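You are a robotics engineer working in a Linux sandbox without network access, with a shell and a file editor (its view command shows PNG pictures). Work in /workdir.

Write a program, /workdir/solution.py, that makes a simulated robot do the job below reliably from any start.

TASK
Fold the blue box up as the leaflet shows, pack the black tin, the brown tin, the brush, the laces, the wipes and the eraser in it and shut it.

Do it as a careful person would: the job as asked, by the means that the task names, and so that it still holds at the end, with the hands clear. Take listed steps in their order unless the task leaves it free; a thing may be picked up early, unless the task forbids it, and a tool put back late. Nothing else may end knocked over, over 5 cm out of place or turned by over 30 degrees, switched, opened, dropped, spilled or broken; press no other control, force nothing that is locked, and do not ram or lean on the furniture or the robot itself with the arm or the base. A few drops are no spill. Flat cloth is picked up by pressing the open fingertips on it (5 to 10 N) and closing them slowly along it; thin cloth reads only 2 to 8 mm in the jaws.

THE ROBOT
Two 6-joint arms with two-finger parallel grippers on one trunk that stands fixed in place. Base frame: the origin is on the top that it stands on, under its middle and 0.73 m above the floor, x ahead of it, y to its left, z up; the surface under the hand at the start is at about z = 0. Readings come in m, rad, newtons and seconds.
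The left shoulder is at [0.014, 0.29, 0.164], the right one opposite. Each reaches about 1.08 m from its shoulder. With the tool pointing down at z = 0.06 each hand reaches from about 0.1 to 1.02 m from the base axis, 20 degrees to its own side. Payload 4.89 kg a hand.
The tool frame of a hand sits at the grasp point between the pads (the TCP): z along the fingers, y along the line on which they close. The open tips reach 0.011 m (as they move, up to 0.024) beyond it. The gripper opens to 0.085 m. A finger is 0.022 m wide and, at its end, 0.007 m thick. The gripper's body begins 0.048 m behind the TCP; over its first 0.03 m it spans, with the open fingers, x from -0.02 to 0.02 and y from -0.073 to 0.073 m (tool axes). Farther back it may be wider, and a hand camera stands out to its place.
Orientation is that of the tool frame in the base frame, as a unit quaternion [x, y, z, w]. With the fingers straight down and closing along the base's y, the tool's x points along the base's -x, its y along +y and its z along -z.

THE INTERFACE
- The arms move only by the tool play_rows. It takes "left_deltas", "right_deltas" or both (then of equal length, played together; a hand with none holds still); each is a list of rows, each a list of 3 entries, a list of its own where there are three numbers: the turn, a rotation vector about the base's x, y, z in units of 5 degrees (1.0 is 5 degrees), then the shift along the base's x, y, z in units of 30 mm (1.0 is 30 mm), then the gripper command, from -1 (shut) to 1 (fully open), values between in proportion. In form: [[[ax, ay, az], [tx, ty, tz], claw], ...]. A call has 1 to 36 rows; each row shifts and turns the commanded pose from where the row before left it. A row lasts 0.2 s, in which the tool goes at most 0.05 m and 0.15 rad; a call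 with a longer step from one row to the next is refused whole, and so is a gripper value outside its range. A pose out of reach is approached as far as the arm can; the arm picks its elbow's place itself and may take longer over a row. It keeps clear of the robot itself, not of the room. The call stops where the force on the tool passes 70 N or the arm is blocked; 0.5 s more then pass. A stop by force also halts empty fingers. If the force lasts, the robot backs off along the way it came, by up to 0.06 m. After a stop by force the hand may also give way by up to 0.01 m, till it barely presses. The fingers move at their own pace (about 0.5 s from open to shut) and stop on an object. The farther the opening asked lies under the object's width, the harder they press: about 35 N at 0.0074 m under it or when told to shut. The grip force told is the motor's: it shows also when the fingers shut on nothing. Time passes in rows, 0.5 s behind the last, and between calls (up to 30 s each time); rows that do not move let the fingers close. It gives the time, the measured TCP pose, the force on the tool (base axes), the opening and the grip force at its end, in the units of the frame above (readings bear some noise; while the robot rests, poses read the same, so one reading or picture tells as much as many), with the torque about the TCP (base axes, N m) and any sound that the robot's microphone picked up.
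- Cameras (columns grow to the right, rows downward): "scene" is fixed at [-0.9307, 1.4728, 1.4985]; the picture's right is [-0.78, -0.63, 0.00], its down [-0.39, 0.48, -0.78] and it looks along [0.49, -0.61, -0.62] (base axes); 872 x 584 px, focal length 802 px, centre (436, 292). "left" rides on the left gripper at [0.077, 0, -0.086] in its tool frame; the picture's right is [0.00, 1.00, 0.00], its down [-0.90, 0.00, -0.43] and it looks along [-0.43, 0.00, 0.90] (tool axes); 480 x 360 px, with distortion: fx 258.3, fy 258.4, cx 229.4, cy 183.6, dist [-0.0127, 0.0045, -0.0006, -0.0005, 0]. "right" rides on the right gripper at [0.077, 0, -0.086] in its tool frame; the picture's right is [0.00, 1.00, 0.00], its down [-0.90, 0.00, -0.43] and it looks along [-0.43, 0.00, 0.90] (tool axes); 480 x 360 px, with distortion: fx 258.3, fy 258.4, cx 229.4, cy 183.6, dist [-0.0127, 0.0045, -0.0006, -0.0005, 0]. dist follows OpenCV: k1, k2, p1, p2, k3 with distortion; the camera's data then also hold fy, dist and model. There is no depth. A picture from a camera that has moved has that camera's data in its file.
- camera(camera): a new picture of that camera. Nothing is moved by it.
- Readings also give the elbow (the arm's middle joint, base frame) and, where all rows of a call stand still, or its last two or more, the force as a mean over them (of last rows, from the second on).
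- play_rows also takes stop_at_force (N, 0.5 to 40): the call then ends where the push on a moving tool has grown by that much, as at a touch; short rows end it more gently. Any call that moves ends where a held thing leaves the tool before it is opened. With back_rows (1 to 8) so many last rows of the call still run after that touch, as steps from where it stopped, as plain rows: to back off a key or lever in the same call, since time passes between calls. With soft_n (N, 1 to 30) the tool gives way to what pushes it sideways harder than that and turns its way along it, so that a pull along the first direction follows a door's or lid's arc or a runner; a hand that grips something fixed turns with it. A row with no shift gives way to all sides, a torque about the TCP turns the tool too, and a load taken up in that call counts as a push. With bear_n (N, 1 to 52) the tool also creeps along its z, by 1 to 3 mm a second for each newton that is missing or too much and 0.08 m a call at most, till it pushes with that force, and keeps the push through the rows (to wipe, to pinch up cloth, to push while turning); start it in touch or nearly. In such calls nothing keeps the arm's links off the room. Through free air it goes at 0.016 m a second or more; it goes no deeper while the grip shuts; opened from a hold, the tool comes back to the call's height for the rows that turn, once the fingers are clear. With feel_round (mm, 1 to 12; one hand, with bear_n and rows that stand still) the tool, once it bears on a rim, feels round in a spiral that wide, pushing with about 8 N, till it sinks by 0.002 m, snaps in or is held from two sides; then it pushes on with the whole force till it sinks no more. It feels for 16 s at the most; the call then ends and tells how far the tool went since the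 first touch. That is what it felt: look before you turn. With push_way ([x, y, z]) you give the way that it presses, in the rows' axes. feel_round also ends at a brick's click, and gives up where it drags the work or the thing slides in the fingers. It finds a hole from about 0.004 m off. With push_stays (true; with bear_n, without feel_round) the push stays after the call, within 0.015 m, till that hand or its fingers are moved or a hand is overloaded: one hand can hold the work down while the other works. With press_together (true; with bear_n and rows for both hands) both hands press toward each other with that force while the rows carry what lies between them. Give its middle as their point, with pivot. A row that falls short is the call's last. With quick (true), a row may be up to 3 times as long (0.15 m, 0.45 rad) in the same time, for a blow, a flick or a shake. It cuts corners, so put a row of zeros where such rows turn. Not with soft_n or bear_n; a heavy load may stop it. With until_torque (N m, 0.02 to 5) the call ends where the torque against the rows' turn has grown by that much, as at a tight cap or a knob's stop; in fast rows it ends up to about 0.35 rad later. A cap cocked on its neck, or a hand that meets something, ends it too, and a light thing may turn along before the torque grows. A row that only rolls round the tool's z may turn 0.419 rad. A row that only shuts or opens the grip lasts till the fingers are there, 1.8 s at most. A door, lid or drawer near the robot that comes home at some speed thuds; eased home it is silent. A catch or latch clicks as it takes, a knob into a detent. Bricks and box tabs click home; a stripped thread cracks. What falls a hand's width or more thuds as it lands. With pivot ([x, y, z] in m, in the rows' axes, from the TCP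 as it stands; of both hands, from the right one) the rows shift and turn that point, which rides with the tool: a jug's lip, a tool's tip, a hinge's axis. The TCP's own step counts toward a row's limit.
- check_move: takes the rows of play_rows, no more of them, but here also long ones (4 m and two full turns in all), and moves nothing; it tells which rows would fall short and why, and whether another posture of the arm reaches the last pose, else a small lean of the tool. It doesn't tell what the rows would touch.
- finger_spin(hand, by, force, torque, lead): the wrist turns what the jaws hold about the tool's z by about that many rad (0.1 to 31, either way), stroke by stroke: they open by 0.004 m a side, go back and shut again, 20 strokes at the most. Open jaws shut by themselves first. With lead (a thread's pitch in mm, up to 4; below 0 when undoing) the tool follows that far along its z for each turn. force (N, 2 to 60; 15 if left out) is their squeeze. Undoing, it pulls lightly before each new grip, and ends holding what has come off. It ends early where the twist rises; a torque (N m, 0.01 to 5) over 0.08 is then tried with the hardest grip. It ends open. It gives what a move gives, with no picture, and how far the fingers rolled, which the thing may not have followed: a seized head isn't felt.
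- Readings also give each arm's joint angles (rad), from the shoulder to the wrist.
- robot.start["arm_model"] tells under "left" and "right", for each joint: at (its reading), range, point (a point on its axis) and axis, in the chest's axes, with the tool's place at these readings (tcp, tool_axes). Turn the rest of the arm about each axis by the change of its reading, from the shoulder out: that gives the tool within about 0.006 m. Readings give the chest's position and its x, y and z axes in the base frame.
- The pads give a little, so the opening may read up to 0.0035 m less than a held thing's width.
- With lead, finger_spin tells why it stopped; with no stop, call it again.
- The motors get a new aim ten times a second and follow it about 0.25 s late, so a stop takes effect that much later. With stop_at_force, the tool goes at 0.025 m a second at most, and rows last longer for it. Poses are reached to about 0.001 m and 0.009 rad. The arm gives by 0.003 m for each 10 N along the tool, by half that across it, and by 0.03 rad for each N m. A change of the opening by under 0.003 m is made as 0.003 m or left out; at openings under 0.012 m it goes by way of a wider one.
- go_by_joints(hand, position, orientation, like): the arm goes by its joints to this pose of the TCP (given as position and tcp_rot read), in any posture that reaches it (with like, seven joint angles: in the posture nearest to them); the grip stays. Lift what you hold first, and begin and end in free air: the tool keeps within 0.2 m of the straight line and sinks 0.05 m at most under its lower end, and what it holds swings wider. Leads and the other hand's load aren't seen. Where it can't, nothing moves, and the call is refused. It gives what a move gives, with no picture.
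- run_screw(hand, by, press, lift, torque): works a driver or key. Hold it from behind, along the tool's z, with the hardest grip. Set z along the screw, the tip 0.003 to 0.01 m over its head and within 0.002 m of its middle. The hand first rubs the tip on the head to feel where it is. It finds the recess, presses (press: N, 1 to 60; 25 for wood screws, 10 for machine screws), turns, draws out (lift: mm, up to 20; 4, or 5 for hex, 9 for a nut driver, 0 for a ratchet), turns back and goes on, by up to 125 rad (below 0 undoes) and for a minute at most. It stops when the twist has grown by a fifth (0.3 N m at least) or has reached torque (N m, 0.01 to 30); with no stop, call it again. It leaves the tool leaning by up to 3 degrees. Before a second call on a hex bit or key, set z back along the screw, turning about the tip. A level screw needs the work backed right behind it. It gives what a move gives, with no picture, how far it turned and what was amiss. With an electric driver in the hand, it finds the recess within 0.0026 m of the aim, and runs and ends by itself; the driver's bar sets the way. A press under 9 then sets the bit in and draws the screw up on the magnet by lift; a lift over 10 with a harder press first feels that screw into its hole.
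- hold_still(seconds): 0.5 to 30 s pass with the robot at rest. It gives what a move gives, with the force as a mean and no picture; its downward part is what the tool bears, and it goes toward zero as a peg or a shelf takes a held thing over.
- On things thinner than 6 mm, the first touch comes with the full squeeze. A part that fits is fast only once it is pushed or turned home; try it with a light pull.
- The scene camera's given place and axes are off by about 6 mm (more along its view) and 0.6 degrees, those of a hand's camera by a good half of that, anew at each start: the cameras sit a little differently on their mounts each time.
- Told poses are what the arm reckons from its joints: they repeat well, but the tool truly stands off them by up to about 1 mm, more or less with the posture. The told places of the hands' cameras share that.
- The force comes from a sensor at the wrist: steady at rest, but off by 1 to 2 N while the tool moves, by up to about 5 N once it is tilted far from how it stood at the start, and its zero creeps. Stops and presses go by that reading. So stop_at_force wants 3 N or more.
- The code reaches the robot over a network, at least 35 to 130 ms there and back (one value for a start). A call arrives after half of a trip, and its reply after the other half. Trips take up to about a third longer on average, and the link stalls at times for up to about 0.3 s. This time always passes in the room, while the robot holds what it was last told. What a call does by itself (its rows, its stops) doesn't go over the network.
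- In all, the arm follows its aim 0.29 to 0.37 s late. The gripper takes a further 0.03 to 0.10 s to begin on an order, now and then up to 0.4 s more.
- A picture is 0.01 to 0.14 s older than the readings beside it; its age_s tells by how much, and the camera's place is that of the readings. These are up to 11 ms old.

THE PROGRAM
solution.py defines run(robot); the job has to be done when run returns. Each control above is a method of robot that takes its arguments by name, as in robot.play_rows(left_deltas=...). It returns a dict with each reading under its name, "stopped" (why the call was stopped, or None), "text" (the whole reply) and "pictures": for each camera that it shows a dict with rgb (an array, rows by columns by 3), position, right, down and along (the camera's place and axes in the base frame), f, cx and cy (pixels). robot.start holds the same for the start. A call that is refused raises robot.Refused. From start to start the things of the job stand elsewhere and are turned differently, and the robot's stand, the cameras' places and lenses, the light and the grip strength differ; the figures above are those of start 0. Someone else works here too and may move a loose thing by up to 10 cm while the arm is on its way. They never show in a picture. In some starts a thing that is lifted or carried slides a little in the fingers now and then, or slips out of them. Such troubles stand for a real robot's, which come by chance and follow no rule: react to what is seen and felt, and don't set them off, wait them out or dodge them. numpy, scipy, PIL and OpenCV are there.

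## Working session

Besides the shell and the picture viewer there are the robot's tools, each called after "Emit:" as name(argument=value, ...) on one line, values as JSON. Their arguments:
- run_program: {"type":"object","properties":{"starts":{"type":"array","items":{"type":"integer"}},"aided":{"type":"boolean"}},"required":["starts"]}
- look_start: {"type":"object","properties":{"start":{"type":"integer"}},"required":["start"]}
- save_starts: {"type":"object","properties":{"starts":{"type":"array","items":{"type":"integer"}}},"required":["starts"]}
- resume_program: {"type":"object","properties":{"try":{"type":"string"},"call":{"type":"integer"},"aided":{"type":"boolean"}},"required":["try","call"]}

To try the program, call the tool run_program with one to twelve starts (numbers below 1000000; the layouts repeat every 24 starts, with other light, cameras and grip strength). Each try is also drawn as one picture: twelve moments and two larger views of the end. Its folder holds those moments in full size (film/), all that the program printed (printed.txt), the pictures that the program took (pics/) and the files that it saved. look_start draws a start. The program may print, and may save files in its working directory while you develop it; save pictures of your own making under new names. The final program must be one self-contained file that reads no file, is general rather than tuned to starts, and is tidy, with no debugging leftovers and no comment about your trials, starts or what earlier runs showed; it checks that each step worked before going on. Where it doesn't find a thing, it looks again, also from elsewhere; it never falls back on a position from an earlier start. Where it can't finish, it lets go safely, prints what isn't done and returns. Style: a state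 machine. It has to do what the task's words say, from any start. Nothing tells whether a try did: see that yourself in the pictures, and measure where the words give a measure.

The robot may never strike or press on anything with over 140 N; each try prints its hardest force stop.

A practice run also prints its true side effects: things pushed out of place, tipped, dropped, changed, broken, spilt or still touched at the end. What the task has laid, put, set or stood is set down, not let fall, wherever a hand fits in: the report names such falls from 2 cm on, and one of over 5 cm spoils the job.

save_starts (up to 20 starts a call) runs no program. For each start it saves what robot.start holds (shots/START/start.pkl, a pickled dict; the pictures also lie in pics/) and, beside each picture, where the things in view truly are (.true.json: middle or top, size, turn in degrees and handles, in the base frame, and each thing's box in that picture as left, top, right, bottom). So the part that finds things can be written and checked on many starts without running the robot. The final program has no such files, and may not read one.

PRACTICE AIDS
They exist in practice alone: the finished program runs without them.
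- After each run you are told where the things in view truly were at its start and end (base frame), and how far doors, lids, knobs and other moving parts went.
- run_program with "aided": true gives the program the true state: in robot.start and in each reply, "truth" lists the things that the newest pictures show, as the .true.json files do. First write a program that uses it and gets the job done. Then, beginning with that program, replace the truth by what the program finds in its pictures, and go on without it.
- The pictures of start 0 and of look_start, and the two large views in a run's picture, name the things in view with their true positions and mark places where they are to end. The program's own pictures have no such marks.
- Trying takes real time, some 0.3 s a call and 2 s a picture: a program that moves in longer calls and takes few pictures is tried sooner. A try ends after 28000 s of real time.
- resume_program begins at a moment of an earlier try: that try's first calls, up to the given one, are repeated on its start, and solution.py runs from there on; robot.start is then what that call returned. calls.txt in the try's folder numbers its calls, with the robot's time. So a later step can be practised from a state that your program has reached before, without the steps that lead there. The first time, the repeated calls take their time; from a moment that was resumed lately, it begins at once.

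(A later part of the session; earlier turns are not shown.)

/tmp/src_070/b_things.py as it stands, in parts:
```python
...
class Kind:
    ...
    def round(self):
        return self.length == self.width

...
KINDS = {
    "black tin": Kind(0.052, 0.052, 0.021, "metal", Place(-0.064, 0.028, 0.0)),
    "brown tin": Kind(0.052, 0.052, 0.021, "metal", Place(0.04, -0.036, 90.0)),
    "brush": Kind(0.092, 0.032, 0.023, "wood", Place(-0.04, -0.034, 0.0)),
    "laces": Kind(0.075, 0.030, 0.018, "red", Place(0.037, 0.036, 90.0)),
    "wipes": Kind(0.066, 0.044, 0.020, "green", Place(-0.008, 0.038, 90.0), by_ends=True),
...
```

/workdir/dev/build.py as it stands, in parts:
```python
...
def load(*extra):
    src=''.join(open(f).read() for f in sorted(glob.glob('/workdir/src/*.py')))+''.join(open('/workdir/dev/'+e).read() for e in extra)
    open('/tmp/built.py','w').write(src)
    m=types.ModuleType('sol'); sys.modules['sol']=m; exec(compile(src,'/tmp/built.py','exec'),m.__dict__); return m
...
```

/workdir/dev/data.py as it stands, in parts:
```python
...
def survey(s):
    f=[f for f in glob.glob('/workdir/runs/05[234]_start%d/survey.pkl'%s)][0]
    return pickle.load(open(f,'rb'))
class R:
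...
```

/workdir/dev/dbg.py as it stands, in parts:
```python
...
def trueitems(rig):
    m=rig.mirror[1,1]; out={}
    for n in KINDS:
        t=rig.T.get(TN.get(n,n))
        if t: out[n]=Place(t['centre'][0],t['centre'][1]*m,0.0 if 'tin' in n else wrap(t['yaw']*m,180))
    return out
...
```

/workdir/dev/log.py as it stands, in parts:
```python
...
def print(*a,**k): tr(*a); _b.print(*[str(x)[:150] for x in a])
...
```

```bash
cd /workdir && cat dev/log.py dev/dbg.py dev/sim.py dev/ed.py dev/logs.py dev/resume.py; cat /tmp/w5.py; cat /tmp/w4.py; ls runs | tail -30
```

```text
# ---------------------------------------------------------------- logging wrappers (dev)
import time as _t
import sys as _sys, builtins as _b
LOG=[]; STOP_AFTER=None; TRACE=[]
def tr(*a,**k): TRACE.append(' '.join(map(str,a)))
def print(*a,**k): tr(*a); _b.print(*[str(x)[:150] for x in a])
class Spy:
    def __init__(s,robot): s.r=robot; s.start=robot.start; s.Refused=robot.Refused; s.n=0; s.T={}; s.now={}; s.last={}; s.t=0; s.note(robot.start)
    def note(s,r):
        if r.get('truth'):
            s.now={x['name']:x for x in r['truth'] if x['name']!='leaflet' or abs(x['centre'][1])<.6}; s.T.update(s.now)
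        if 't' in r: s.t=r['t']
    def __getattr__(s,k):
        f=getattr(s.r,k)
        def g(**kw):
            r=f(**kw); s.n+=1; s.note(r)
            if k in('play_rows','hold_still'):
                fr=_sys._getframe(1); ch=[]
                while fr and len(ch)<2:
                    if fr.f_code.co_name not in('go','wait','grip','bear','g'): ch.append('%s:%d'%(fr.f_code.co_name,fr.f_lineno))
                    fr=fr.f_back
                c=JOB.cell; old=c.reply; c.reply=r; o=[]; part=_sys._getframe(1).f_locals.get('part')
                for h in 'AB':
                    mv=part and h in part[-1]
                    if mv or np.linalg.norm(c.force(h))>4:
                        keep_=c.aim[h]
                        if mv: c.aim[h]=part[-1][h]
                        a=c.aim[h]; m=c.measured(h); c.aim[h]=keep_
                        o.append('%s%s(%.0f %.0f %.1f y%.0f l%.0f w%.0f) d(%.1f %.1f %.1f) F(%.0f %.0f %.0f) w%.1f'%(h,'' if mv else '*',*np.array(a.point)*1e3,a.yaw,np.linalg.norm(a.lean),a.width*1e3,*(m.point-a.point)*1e3,*c.force(h),c.opening(h)*1e3))
                c.reply=old
                for n,t in s.T.items():
                    if 'now' in t and n.startswith('blue') and abs(t['now']-s.last.get(n,0))>.9: s.last[n]=t['now']; o.append('%s:%.0f'%(SHORT.get(n[9:],''.join(k[0] for k in n[9:].split()).upper()),t['now']))
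                b=s.T.get('blue box')
                if b and np.abs(np.subtract(b['centre'],s.last.get('c',0))).max()>.0015: s.last['c']=b['centre']; o.append('box %.0f %.0f %.0f'%(b['centre'][0]*1e3,b['centre'][1]*1e3*c.mirror[1,1],b['centre'][2]*1e3))
                tr('  ',s.n,ch[0].split(':')[0][:9],len(part) if part else '',*o,r.get('heard') or '')
                if r.get('stopped') or 'reach' in r['text']: tr('      !',' / '.join(l for l in r['text'].split('\n') if ':' not in l[:22] or 'reach' in l or 'stop' in l)[:330])
            if k=='check_move' and 'fall short' in r['text']: tr('      ?',s.n,r['text'][:260])
            return r
        return g
_pic=Cell.picture
def picture(self,hand,level=0.0):
    v=_pic(self,hand,level); v.truth=dict(self.robot.T); v.now=list(self.robot.now); return v
Cell.picture=picture
def pack_view(v): return dict(hand=v.hand,mount=v.mount.copy(),rgb=np.uint8(v.rgb+.5),position=v.position,axes=v.axes,focal=v.focal,centre=v.centre,dist=v.dist,clear=v.clear>.5)
def plain(c): return (tuple(map(float,astuple(c.place))),dict(c.angles))
def boxerr(cell,c):
    if 'blue box' not in cell.robot.T: return ''
    cell.T=cell.robot.T; t=truebox(cell); return 'err(%.1f %.1f %.1f)'%((c.place.x-t.x)*1e3,(c.place.y-t.y)*1e3,wrap(c.place.yaw-t.yaw))
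def keep(kind,cell,views,expected):
    LOG.append(dict(kind=kind,subject=JOB.subject,views=[pack_view(v) for v in views],truth=dict(cell.robot.T),expected=plain(expected),mirrored=cell.mirrored,items={n:astuple(p) for n,p in cell.room.items.items()}))
_see=Cell.see_box
def see_box(self,expected,*a,**k):
    r=_see(self,expected,*a,**k); keep('look',self,r,expected); c=self.room.carton
    tr('    look %.0f,%.0f,%.1f share %.2f'%(c.place.x*1e3,c.place.y*1e3,c.place.yaw,FIT[-1][1]),boxerr(self,c),'|',angs(self.robot.T).split(' ',4)[-1]); return r
Cell.see_box=see_box
FIT=[]; _fit=fit_carton
def fit_carton(views,*a,**k):
    r=_fit(views,*a,**k); FIT[:]=[(*r,views)]; return r
_gl=Cell.glance
def glance(self,hands):
    try: _gl(self,hands)
    finally:
        keep('glance',self,FIT[-1][2],self.room.carton); tr('    glance apart %.1f share %.2f'%(FIT[-1][0].place.apart(self.room.carton.place)*1e3,FIT[-1][1]))
Cell.glance=glance
_pa=panel_angle
def panel_angle(v,c,n):
    r=_pa(v,c,n); tr('    angle',n,r); return r
_fi=find_items
def find_items(views,room,names,*a):
    SC.clear(); r=_fi(views,room,names,*a)
    if len(views)>1 and JOB.far: keep('search',JOB.cell,views,room.carton); tr('    wide',names,np.round(SC,2),{n:np.round(astuple(p),3) for n,p in r.items()})
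    return r
SC=[]; _rated=rated
def rated(*a):
    r=_rated(*a); SC.append(r[0]); return r
_si=Cell.find_near
def find_near(self,view,name,place):
    SC.clear(); r=_si(self,view,name,place); sc=max(SC); r or keep('miss '+name,self,[view],self.room.carton); self.T=self.robot.T; t=trueitems(self).get(name)
    tr('    see',name,'score %.2f'%sc,r and 'off(%.1f %.1f %.1f)'%((r.x-place.x)*1e3,(r.y-place.y)*1e3,r.yaw-place.yaw),r and t and 'err(%.1f %.1f %.1f)'%((r.x-t.x)*1e3,(r.y-t.y)*1e3,0 if 'tin' in name else wrap(r.yaw-t.yaw,180))); return r
Cell.find_near=find_near
def traced(name):
    f=getattr(Job,name)
    def g(self):
        if name not in('decide','check'): tr('[%d t%.0f]'%(self.cell.robot.n,self.cell.robot.t),name,self.subject or '',flush=True)
        r=f(self)
        if name=='survey':
            c=self.cell; c.T=c.robot.T; T=trueitems(c)
            tr('    box',boxerr(c,c.room.carton),'leaflet',c.room.leaflet and np.round(astuple(c.room.leaflet),3),{n:round(float(np.hypot(p.x-T[n].x,p.y-T[n].y))*1e3) if n in T else '' for n,p in c.room.items.items()})
        if name=='decide':
            c=self.cell; SAVED[c.robot.n]=dict(left=list(self.left),far=self.far,mirrored=c.mirrored,mounts={h:m.copy() for h,m in c.mounts.items()},leaflet=c.room.leaflet and astuple(c.room.leaflet),carton=plain(c.room.carton),items={n:astuple(p) for n,p in c.room.items.items()},widths={h:p.width for h,p in c.aim.items()})
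            if STOP_AFTER and STOP_AFTER not in self.left: return State.DONE
        return r
    setattr(Job,name,g)
SAVED={}; RESUME=None
for _s in State:
    if _s is not State.DONE: traced(_s.name.lower())
def run(robot):
    global JOB
    JOB=Job(Spy(robot))
    if RESUME:
        n,d=RESUME; c=JOB.cell; c.robot.n=n; c.set_sides(d['mirrored']); c.mounts={h:np.array(m) for h,m in d['mounts'].items()}; JOB.left=d['left']; JOB.far=d['far']
        c.aim={h:p.opened(d['widths'][h]) for h,p in c.aim.items()}
        c.room=Room(d['leaflet'] and Place(*d['leaflet']),Carton(Place(*d['carton'][0]),d['carton'][1]),{n:Place(*p) for n,p in d['items'].items()}); Job.survey=lambda self: State.PLAN
    try: JOB.run()
    finally:
        pickle.dump(SAVED,open('saved.pkl','wb')); open('trace.txt','w').write('\n'.join(TRACE))
        if LOG and JOB.cell.robot.T: pickle.dump(LOG,open('log.pkl','wb'))

# ---------------------------------------------------------------- dev helpers
import pickle
np.set_printoptions(precision=4,suppress=True,linewidth=200)
SHORT={'front wall':'FW','back wall':'BW','wall top':'WT','inner wall':'IW','lid':'LID','lid flap':'FLAP','left lid wing':'LW','right lid wing':'RW'}
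def things(rig,reply=None):
    t=(reply or rig.reply).get('truth') or []
    rig.T=getattr(rig,'T',{})
    t=[x for x in t if x['name']!='leaflet' or abs(x['centre'][1])<.6]
    for x in t: rig.T[x['name']]=x
    return {x['name']:x for x in t}
def snap(rig,*cams,save=None):
    T={}
    for c in cams or ('scene',):
        c=rig.side.get(c,c); r=rig.robot.camera(camera=c); T.update(things(rig,r))
        if save: pickle.dump((dict(r['pictures'][c]),r.get('truth')),open(save+'_'+c+'.pkl','wb'))
    return T
def angs(T):
    b=T.get('blue box')
    return ('box %s %s %s '%(b['centre'],b['yaw'],b['tilt']) if b else '')+' '.join('%s:%g'%(SHORT.get(n[9:],''.join(k[0] for k in n[9:].split()).upper()),t['now']) for n,t in sorted(T.items()) if 'now' in t and n.startswith('blue') and abs(t['now'])>0.5)
def see(rig,*cams): print('   ',angs(snap(rig,*cams)))
def truebox(rig):
    b=rig.T['blue box']; m=rig.mirror[1,1]
    return Place(b['centre'][0],b['centre'][1]*m,wrap(b['yaw'] if m>0 else 180-b['yaw']))
def show(rig,box,tag,hands='AB'):
    snd=[l for l in rig.reply['text'].split('\n') if 'sound' in l or 'click' in l or 'hear' in l or 'short' in l]
    print(tag,*['%s %s F%s w%.4f'%(h,np.round(box.local(rig.measured(h).point)*1000,1),np.round(turn(-box.yaw)@rig.force(h),1),rig.opening(h)) for h in hands],snd or '','|',angs(things(rig)))

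TN={}
def trueitems(rig):
    m=rig.mirror[1,1]; out={}
    for n in KINDS:
        t=rig.T.get(TN.get(n,n))
        if t: out[n]=Place(t['centre'][0],t['centre'][1]*m,0.0 if 'tin' in n else wrap(t['yaw']*m,180))
    return out
def trueleaflet(rig):
    t=rig.T.get('leaflet'); m=rig.mirror[1,1]
    if not t: return None
    p=Place(t['centre'][0],t['centre'][1]*m,wrap((t['yaw']+90)*m)); q=p.at(-0.0965,0)
    return Place(q[0],q[1],p.yaw)
def why(room,moments):
    best=(9,)
    for i,poses in enumerate(moments):
        bodies=[]
        for hand,pose in poses.items():
            f=hand_balls(pose); arm,reach=arm_balls(hand,pose); bodies.append(np.concatenate([f,arm]))
            balls=np.concatenate([f,arm[3:]]); up=f[f[:,3]>.01]
            a=robot_distance(balls[:,:3])-balls[:,3]; b=room.distance(balls[:,:3])-balls[:,3]
            for n,g in (('reach',reach),('robot%d'%a.argmin(),a.min()),('room%d'%b.argmin(),b.min()),('table',(up[:,2]-up[:,3]).min()),('own arm',ball_gap(f,arm[:8])),('guard',own_gap(np.concatenate([f,arm[16:]]),arm[0,:3]))):
                best=min(best,(round(float(g),4),hand,n,i,len(moments)))
        if len(bodies)==2:
            a,b=bodies; d=np.linalg.norm(a[:,None,:3]-b[None,:,:3],axis=2)-a[:,None,3]-b[None,:,3]-.008
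            best=min(best,(round(float(d.min()),4),'AB',str(tuple(int(k) for k in np.unravel_index(d.argmin(),d.shape))),i,len(moments)))
    return best
"""offline dry run of the whole job on a kinematic stand-in (vision replaced by expectation)"""
import sys,time; sys.path.insert(0,'/workdir/dev')
import build,data,fake,numpy as np
S=build.load('dbg.py')
def dry(s,verbose=False):
    r=data.R(data.survey(s)[1]); rob=fake.Fake(None); job=S.Job(rob); c=job.cell
    def measured(h): return c.aim[h] if getattr(c,'on',0) else S.Rig.measured(c,h)
    c.measured=measured; c.on=1
    c.picture=lambda *a,**k:None; c.glance=lambda *a:None
    req=c.require
    c.require=lambda cond,why: req(cond,why) if any(k in why for k in('free way','room')) else None
    def survey():
        c.go(**{h:c.aim[h].at_height(.38) for h in 'AB'}); c.go(A=S.sighting('A',(.22,.2),0,.52,22),B=S.sighting('B',(.22,-.2),0,.52,22))
        c.room=S.Room(carton=S.Carton(S.truebox(r)))
        for v in S.SURVEY: c.look(*v)
        c.room=S.Room(S.trueleaflet(r),c.room.carton,S.trueitems(r))
        if verbose: c.see_box(c.room.carton,height=.4)
    c.survey=survey
    tr=c.travel
    def travel(hand,goal,make_way=True):
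        st=c.aim[hand].like(goal); o=c.aim[S.other(hand)]
        try: return tr(hand,goal,make_way)
        except S.Trouble:
            P=lambda p:'(%.3f %.3f %.3f y%.0f l%.0f w%.3f)'%(*p.point,p.yaw,np.linalg.norm(p.lean),p.width)
            still={S.other(hand):o}; keep=c.aim; c.aim={hand:st,**still}
            res=[(c.room.least_gap(c.steps({hand:w},.025,12.),-1,o),w) for w in S.routes(hand,st,goal)]; g,w=max(res,key=lambda r:r[0])
            print('   ',hand,P(st),P(goal),'other',P(o),'load',bool(c.room.load),'ends %.4f %.4f best %.4f'%(c.room.gap(o,**{hand:st}),c.room.gap(**{hand:goal}),g),S.why(c.room,[{**m,**still} for m in c.steps({hand:w},.025,12.)]))
            c.aim=keep; raise
    c.travel=travel
    S.fit_carton=lambda v,e,*a,**k:(e,1.0); S.judge=lambda v,e,*a,**k:(e,None)
    c.find_near=lambda v,n,p:p; S.panel_angle=lambda v,k,n:k.angle(n); c.holds=lambda:c.room.load is not None
    job.recover=lambda:S.State.DONE
    t=time.time(); job.run(); print(s,'left',job.left[:1],'calls',rob.calls,'rows',rob.n,'%.0fs'%(time.time()-t),flush=True)
for s in eval(sys.argv[1]): dry(s,True)
def sub(p,*pairs):
    s=open(p).read()
    for a,b in pairs:
        assert s.count(a)==1,(p,a,s.count(a)); s=s.replace(a,b)
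    open(p,'w').write(s)
def between(p,a,b):
    s=open(p).read(); i=s.index(a); return s[i:s.index(b,i)]
import pickle,glob,numpy as np,cv2
NAMES={'far side':'S','near side':'S'}
def view(S,d):
    v=S.View.__new__(S.View); v.__dict__.update(d); v.rgb=np.float32(d['rgb']); v.clear=np.float32(d['clear']); v.mount=d['mount'].copy(); return v
def truth(S,e):
    T=e['truth']; m=-1. if e['mirrored'] else 1.; b=T['blue box']
    place=S.Place(b['centre'][0],b['centre'][1]*m,S.wrap(b['yaw'] if m>0 else 180-b['yaw']))
    far,near=('left','right') if e['mirrored'] else ('right','left')
    A={}
    for n in S.PANELS:
        k='blue box '+n.replace('far',far).replace('near',near).replace('wing','lid wing').replace('flap','lid flap')
        if k in T and 'now' in T[k]: A[n]=T[k]['now']
    return S.Carton(place,A)
def entries(S,pat,kind='look'):
    for f in sorted(glob.glob('/workdir/runs/%s/log.pkl'%pat)):
        for i,e in enumerate(pickle.load(open(f,'rb'))):
            if e['kind']==kind and 'blue box' in e['truth']:
                yield f.split('/')[-2],i,e,[view(S,d) for d in e['views']],S.Carton(S.Place(*e['expected'][0]),e['expected'][1]),truth(S,e)
def draw(S,v,c,col=(255,255,0),k=1):
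    im=cv2.resize(np.uint8(v.rgb),None,fx=k,fy=k,interpolation=cv2.INTER_CUBIC)
    if c:
        for n in S.PANELS: cv2.polylines(im,[np.int32(((v.project(c.corners(n))+.5)*k-.5)*16)],1,col,1,cv2.LINE_AA,4)
    return im[...,::-1]
def sheet(ims,cols,path='/tmp/a.jpg'):
    ims=list(ims)
    while len(ims)%cols: ims.append(ims[0]*0)
    cv2.imwrite(path,np.vstack([np.hstack(ims[i:i+cols]) for i in range(0,len(ims),cols)]),[1,92])
import sys,glob,pickle,numpy as np
# usage: resume.py RUN CALL [STOP_AFTER] -> dev/cfg.py
run='/workdir/runs/'+sys.argv[1]; D=pickle.load(open(run+'/saved.pkl','rb'))
if len(sys.argv)<3: print({n:d['left'][:1] for n,d in D.items()}); sys.exit()
def pl(x):
    if isinstance(x,dict): return {k:pl(v) for k,v in x.items()}
    if isinstance(x,(list,tuple,np.ndarray)): return [pl(v) for v in x]
    return x.item() if isinstance(x,np.generic) else x
open('/workdir/dev/cfg.py','w').write('RESUME=(%s,%r)\nSTOP_AFTER=%r\n'%(sys.argv[2],pl(D[int(sys.argv[2])]),sys.argv[3] if len(sys.argv)>3 else None))
import sys,time; sys.path.insert(0,'/workdir/dev')
import build,logs,pickle,numpy as np,cv2
from functools import partial
S=build.load('dbg.py')
def mismatch(views,c): return sum((v.clear*np.abs(S.silhouette(v,c)[0]-v.colours['blue'])).sum() for v in views)
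def loose(c): return [n for n in('far side','near side') if c.angle(n)>60]
seen=set()
for pat in ('070_start1','070_start12','070_start3','070_start15','070_start6'):
  for run,i,e,vs,exp,tr in logs.entries(S,pat):
    sub=e['subject']
    if sub not in S.STEPS or not S.STEPS[sub].angles: continue
    panel=next(iter(S.STEPS[sub].angles)); key=(run,sub,round(tr.angle(panel)/5),round(exp.angle(panel)/5))
    if key in seen or exp.angle(panel)<40: continue
    seen.add(key)
    if 'side' in sub: exp=exp.bent({n:79 for n in loose(exp)})
    t=time.time(); o=[]
    for a in (exp.angle(panel),45,13):
        m=exp.bent({panel:a}); c,sh=S.fit_carton(vs,m,loose(m)); o.append('%3.0f: e%4.1f s%.2f m%5.0f'%(a,c.place.apart(tr.place)*1e3,sh,mismatch(vs,c)))
    t1=time.time(); c,sh=S.fit_carton(vs,S.find_carton(vs,exp,range(-60,61,4),.13),loose(exp))
    print(run[9:],'%-14s true %3.0f'%(sub,tr.angle(panel)),' | '.join(o),'| glob e%4.1f m%5.0f'%(c.place.apart(tr.place)*1e3,mismatch(vs,c)),'%.1f %.1f'%(t1-t,time.time()-t1))
import sys; sys.path.insert(0,'/workdir/dev')
import build,pickle,numpy as np
S=build.load('dbg.py')
def load(run,n=-1):
    D=pickle.load(open('/workdir/runs/%s/saved.pkl'%run,'rb')); d=D[list(D)[n]] if n<0 else D[n]
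    return d,S.Room(d['leaflet'] and S.Place(*d['leaflet']),S.Carton(S.Place(*d['carton'][0]),d['carton'][1]),{n:S.Place(*p) for n,p in d['items'].items()})
if __name__=='__main__':
  for run in ('070_start12','070_start1'):
    d,room=load(run); print(room.carton,room.leaflet)
    c=S.itinerary(room.leaflet,room.carton,d['left']); goal=c[d['left'][0]].place; print(goal)
    for w in S.drags(room.carton,goal): print(w.keywords['hand'],w.keywords['hold'].keywords,S.why(room.but(carton=None),S.rehearse(w,room.carton.place)))
061_start0
062_start1
062_start12
062_start2
062_start21
062_start6
062_start9
063_start1
063_start12
063_start21
063_start6
064_start9
065_start1
066_start1
067_start1
068_start1
069_start1
070_start1
070_start10
070_start12
070_start15
070_start18
070_start19
070_start21
070_start3
070_start4
070_start6
071_start10
071_start12
071_start4
```

```bash
cd /workdir; cat dev/x6.py
```

```text
def run(robot):
    global JOB
    JOB=Job(Spy(robot)); c=JOB.cell; c.survey(); JOB.far=.42; base=dict(KINDS); rng=np.random.default_rng(1)
    def update():
        for n,k in base.items():
            t=c.robot.T.get(n)
            if not t: continue
            h=t['foot_top_z'][1]-t['foot_top_z'][0]
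            KINDS[n]=k if abs(h-k.height)<.003 else replace(k,width=k.height,height=k.width)
            c.room=c.room.having({n:Place(t['centre'][0],t['centre'][1],wrap(t['yaw'],180))})
    Cell.see_item=lambda self,name,place:place
    try:
      for rnd in range(2):
        for name in base:
          try:
            update(); k=KINDS[name]; t=c.robot.T[name]; others=c.room.without(name)
            if 'tin' in name and rnd and t['tilt']>20: continue
            gs=[g for g in grasps(k) if (abs(g.lean)==42 if k.round else g.twist%180==0 and abs(g.lean)<13)]
            g,gap=best_of(gs,lambda g,f:g.taking_gap(others,c.room.items[name],f),.008)
            if gap<.004: tr('no grasp',name); continue
            spots=[Place(x,y,0) for x in np.arange(.22,.41,.03) for y in np.arange(-.42,-.14,.03)]
            spots.sort(key=lambda p:-others.distance(np.array([p.at(0,0,.01)]))[0])
            def flip(p,yaw,s):
                q=g.pose(p.frame(0,0,yaw),.045).opened(g.span-.012)
                return q,(q.but(lean=-np.array(q.lean)*72/42) if k.round else q.but(lean=heading(q.yaw+90*s)*66))
            ch=[flip(p,yaw,s) for p in spots[:4] for yaw in rng.permutation(range(0,360,30)) for s in(1,-1)]
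            (q,f),gap=best_of(ch,lambda qf,fl:others.least_gap([{'B':qf[0]},{'B':qf[1].opened(.085)}],fl),.006)
            if gap<0: tr('no flip',name,gap); continue
            c.step_aside('A',[{'B':g.pose(c.room.items[name],HOVER)}]); c.take(name,g); c.travel('B',q); c.go(B=f); c.room=c.room.but(load=None); c.grip('B',.085,rest=4); c.go(B=[c.aim['B'].at_height(.14)]); c.go(B=c.aim['B'].but(lean=(0,0,0)))
            vs=[c.look('B',q.point,yaw,.3) for yaw in (0,90,180)]; update()
            t=c.robot.T[name]; _b.print(name,t['tilt'],t['foot_top_z'],np.round((np.array(t['centre'])-q.point)[:2]*1e3))
            p=c.room.items[name]; g2=Grasp(KINDS[name],0); hov=g2.around(p).backed(HOVER)
            if c.room.gap(B=hov)>.004: c.travel('B',hov); vs.append(c.picture('B'))
            JOB.subject=name; keep('fallen',c,vs,c.room.carton); LOG[-1]['near']=tuple(q.point)
          except (Trouble,robot.Refused) as e: tr(name,e); c.let_go_all()
    finally:
        open('trace.txt','w').write('\n'.join(TRACE)); pickle.dump(LOG,open('log.pkl','wb'))
```

```bash
cd /workdir && cat dev/data.py dev/fake.py dev/build.py && cat > /tmp/v1.py <<'E'
import sys; sys.path.insert(0,'/workdir/dev')
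import build,data,numpy as np
S=build.load('dbg.py')
for s in range(24):
    out,T=data.survey(s); r=data.R(T); it=S.trueitems(r); m=r.mirror[1,1]
    rim=np.concatenate([S.KINDS[n].rim(p) for n,p in it.items()])
    oth=[(n[:14],round(t['centre'][0],2),round(t['centre'][1]*m,2)) for n,t in T.items() if n not in S.KINDS and not n.startswith('blue') and n!='leaflet' and abs(t['centre'][1])<.72 and t['centre'][0]<.75]
    print(s,int(m),'x %.3f..%.3f y %.3f..%.3f'%(rim[:,0].min(),rim[:,0].max(),rim[:,1].min(),rim[:,1].max()),oth)
E
python /tmp/v1.py
```

```text
import glob,pickle,numpy as np
def survey(s):
    f=[f for f in glob.glob('/workdir/runs/05[234]_start%d/survey.pkl'%s)][0]
    return pickle.load(open(f,'rb'))
class R:
    def __init__(s,T):
        s.T=T; s.mirror=np.diag([1,-1. if T['blue box']['centre'][1]<0 else 1,1])
def views(S,s,mounts=None):
    """rebuild the survey's views (poses of the other hand are tracked roughly)"""
    from scipy.spatial.transform import Rotation
    out,T=survey(s); r=R(T); m=r.mirror
    mounts=mounts or {h:np.zeros(6) for h in 'AB'}
    def pose(o,hand):
        ax=m@Rotation.from_quat(o['rot']).as_matrix()@m; back=-ax[:,2]; lv=np.hypot(*back[:2])
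        lean=np.array([back[0],back[1],0])*np.degrees(np.arctan2(lv,back[2]))/max(lv,1e-9)
        fl=S.Pose((0,0,0),0,lean).axes.T@ax
        p=S.Pose((0,0,0),-np.degrees(np.arctan2(fl[1,0],fl[0,0])),lean,min(.085,o['width']))
        return p.but(point=m@o['pos']+ax@p.lever)
    hand=lambda o:'A' if (o['side']=='left')==(m[1,1]>0) else 'B'
    aim={hand(o):pose(o,hand(o)) for o in out[:2]}; vs=[]
    for i,o in enumerate(out):
        h=hand(o); aim[h]=pose(o,h)
        if i==6: aim['A']=S.Pose((.33,.42,.32),-45)
        v=S.View(o['pic'],m,h,mounts[h],S.robot_balls(aim,h)); v.tag={'first tin':'black tin','second tin':'brown tin'}.get(o['tag'],o['tag']); vs.append(v)
    return vs,r,mounts
import numpy as np
from scipy.spatial.transform import Rotation as R
class Fake:
    """kinematic stand-in"""
    class Refused(Exception): pass
    def __init__(s,T):
        s.T=T; s.p={'left':np.array([.5,.15,.3]),'right':np.array([.49,-.27,.3])}; s.r={k:R.from_quat([0,1,0,0]) for k in s.p}; s.w={k:.085 for k in s.p}; s.yaw={k:0. for k in s.p}; s.n=0; s.calls=0
        s.start=s.rep()
    def rep(s):
        d=dict(stopped=None,text='',truth=s.T,heard='')
        for k in s.p:
            d.update({k+'_position':s.p[k].copy(),k+'_tcp_rot':s.r[k].as_quat(),k+'_grip_width':s.w[k],k+'_contact_force':np.zeros(3),k+'_joint angles':[0,0,0,0,0,0,s.yaw[k]*(1 if k=='left' else -1)]})
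        return d
    def play_rows(s,left_deltas=None,right_deltas=None,**kw):
        s.calls+=1; s.n+=len(left_deltas or right_deltas)
        for k,rows in(('left',left_deltas),('right',right_deltas)):
            for a,t,c in rows or []:
                assert np.linalg.norm(a)*5<=8.594 and np.linalg.norm(t)*.03<=.05,(a,t)
                s.p[k]=s.p[k]+np.array(t)*.03; s.r[k]=R.from_rotvec(np.array(a)*5,degrees=True)*s.r[k]; s.w[k]=(c+1)/2*.085; s.yaw[k]+=np.radians(a[2]*5)*(-1 if k=='left' else 1)*(-1 if k=='left' else 1)*(1)
        return s.rep()
    def check_move(s,**k): return dict(text='every row is in reach')
    def hold_still(s,seconds): return s.rep()
    def camera(s,camera): return dict(pictures={camera:{}},truth=s.T)
import glob,sys,types
def load(*extra):
    src=''.join(open(f).read() for f in sorted(glob.glob('/workdir/src/*.py')))+''.join(open('/workdir/dev/'+e).read() for e in extra)
    open('/tmp/built.py','w').write(src)
    m=types.ModuleType('sol'); sys.modules['sol']=m; exec(compile(src,'/tmp/built.py','exec'),m.__dict__); return m
if __name__=='__main__':
    load(*sys.argv[1:]); open('/workdir/solution.py','w').write(open('/tmp/built.py').read())
0 1 x 0.014..0.345 y -0.324..0.110 [('finished boot', 0.64, np.float64(-0.36))]
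1 -1 x -0.001..0.407 y -0.360..-0.089 []
2 1 x 0.027..0.371 y -0.360..-0.056 [('finished boot', 0.64, np.float64(-0.46))]
3 1 x 0.017..0.366 y -0.272..0.010 [('finished boot', 0.64, np.float64(-0.36))]
4 1 x -0.012..0.381 y -0.225..0.092 [('finished boot', 0.64, np.float64(-0.36))]
5 1 x 0.025..0.412 y -0.296..-0.068 [('finished boot', 0.64, np.float64(-0.46))]
6 1 x 0.009..0.403 y -0.346..-0.073 []
7 1 x 0.010..0.299 y -0.277..0.012 [('finished boot', 0.64, np.float64(-0.36))]
8 1 x 0.035..0.377 y -0.370..-0.078 []
9 1 x 0.089..0.395 y -0.267..-0.017 [('finished boot', 0.64, np.float64(-0.36))]
10 1 x 0.041..0.432 y -0.223..-0.004 [('finished boot', 0.64, np.float64(-0.36))]
11 1 x 0.012..0.432 y -0.330..-0.036 [('finished boot', 0.64, np.float64(-0.46))]
12 1 x 0.062..0.427 y -0.275..0.024 [('finished boot', 0.64, np.float64(-0.41))]
13 1 x 0.044..0.412 y -0.256..0.054 [('finished boot', 0.64, np.float64(-0.36))]
14 1 x -0.030..0.363 y -0.274..0.100 [('finished boot', 0.64, np.float64(-0.36))]
15 1 x -0.018..0.315 y -0.277..0.004 [('finished boot', 0.64, np.float64(-0.36))]
16 1 x -0.009..0.394 y -0.283..-0.035 [('finished boot', 0.64, np.float64(-0.46))]
17 1 x -0.013..0.446 y -0.403..-0.090 [('finished boot', 0.64, np.float64(-0.46))]
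18 1 x 0.020..0.434 y -0.440..-0.123 [('finished boot', 0.64, np.float64(-0.51))]
19 1 x 0.056..0.322 y -0.360..-0.004 [('finished boot', 0.59, np.float64(-0.41))]
20 1 x 0.060..0.366 y -0.247..0.050 [('finished boot', 0.64, np.float64(-0.41))]
21 -1 x -0.043..0.242 y -0.357..-0.051 [('finished boot', -0.34, np.float64(-0.46))]
22 1 x -0.042..0.324 y -0.327..-0.029 [('finished boot', 0.64, np.float64(-0.46))]
23 1 x -0.011..0.489 y -0.256..-0.022 [('finished boot', 0.64, np.float64(-0.36))]
```

```bash
cd /workdir && cat > /tmp/v1.py <<'E'
import sys; sys.path.insert(0,'/workdir/dev')
import build,data,numpy as np
S=build.load('dbg.py')
for s in range(24):
    out,T=data.survey(s); r=data.R(T); m=r.mirror[1,1]
    oth=sorted([(round(float(np.hypot(t['centre'][0]-.25,t['centre'][1]*m+.3)),2),n[:16],round(t['centre'][0],2),round(float(t['centre'][1]*m),2),[round(x,2) for x in t.get('size',[])],round(t.get('yaw',0))) for n,t in T.items() if n not in S.KINDS and not n.startswith('blue') and n!='leaflet'])
    print(s,[o[1:] for o in oth[:3]])
E
python /tmp/v1.py | cut -c1-260; grep -n -i "rail" runs/070_start3/*.txt | head -5
```

```text
0 [('finished boot', 0.64, -0.36, [0.27, 0.1, 0.09], -82)]
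1 []
2 [('finished boot', 0.64, -0.46, [0.27, 0.1, 0.09], -82)]
3 [('finished boot', 0.64, -0.36, [0.27, 0.1, 0.09], -82)]
4 [('finished boot', 0.64, -0.36, [0.27, 0.1, 0.09], -82)]
5 [('finished boot', 0.64, -0.46, [0.27, 0.1, 0.09], -82)]
6 []
7 [('finished boot', 0.64, -0.36, [0.27, 0.1, 0.09], -82)]
8 []
9 [('finished boot', 0.64, -0.36, [0.27, 0.1, 0.09], -82)]
10 [('finished boot', 0.64, -0.36, [0.27, 0.1, 0.09], -82)]
11 [('finished boot', 0.64, -0.46, [0.27, 0.1, 0.09], -82)]
12 [('finished boot', 0.64, -0.41, [0.27, 0.1, 0.09], -82)]
13 [('finished boot', 0.64, -0.36, [0.27, 0.1, 0.09], -82)]
14 [('finished boot', 0.64, -0.36, [0.27, 0.1, 0.09], -82)]
15 [('finished boot', 0.64, -0.36, [0.27, 0.1, 0.09], -82)]
16 [('finished boot', 0.64, -0.46, [0.27, 0.1, 0.09], -82)]
17 [('finished boot', 0.64, -0.46, [0.27, 0.1, 0.09], -82)]
18 [('finished boot', 0.64, -0.51, [0.27, 0.1, 0.09], -82)]
19 [('finished boot', 0.59, -0.41, [0.27, 0.1, 0.09], -82)]
20 [('finished boot', 0.64, -0.41, [0.27, 0.1, 0.09], -82)]
21 [('finished boot', -0.34, -0.46, [0.27, 0.1, 0.09], 98)]
22 [('finished boot', 0.64, -0.46, [0.27, 0.1, 0.09], -82)]
23 [('finished boot', 0.64, -0.36, [0.27, 0.1, 0.09], -82)]
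```

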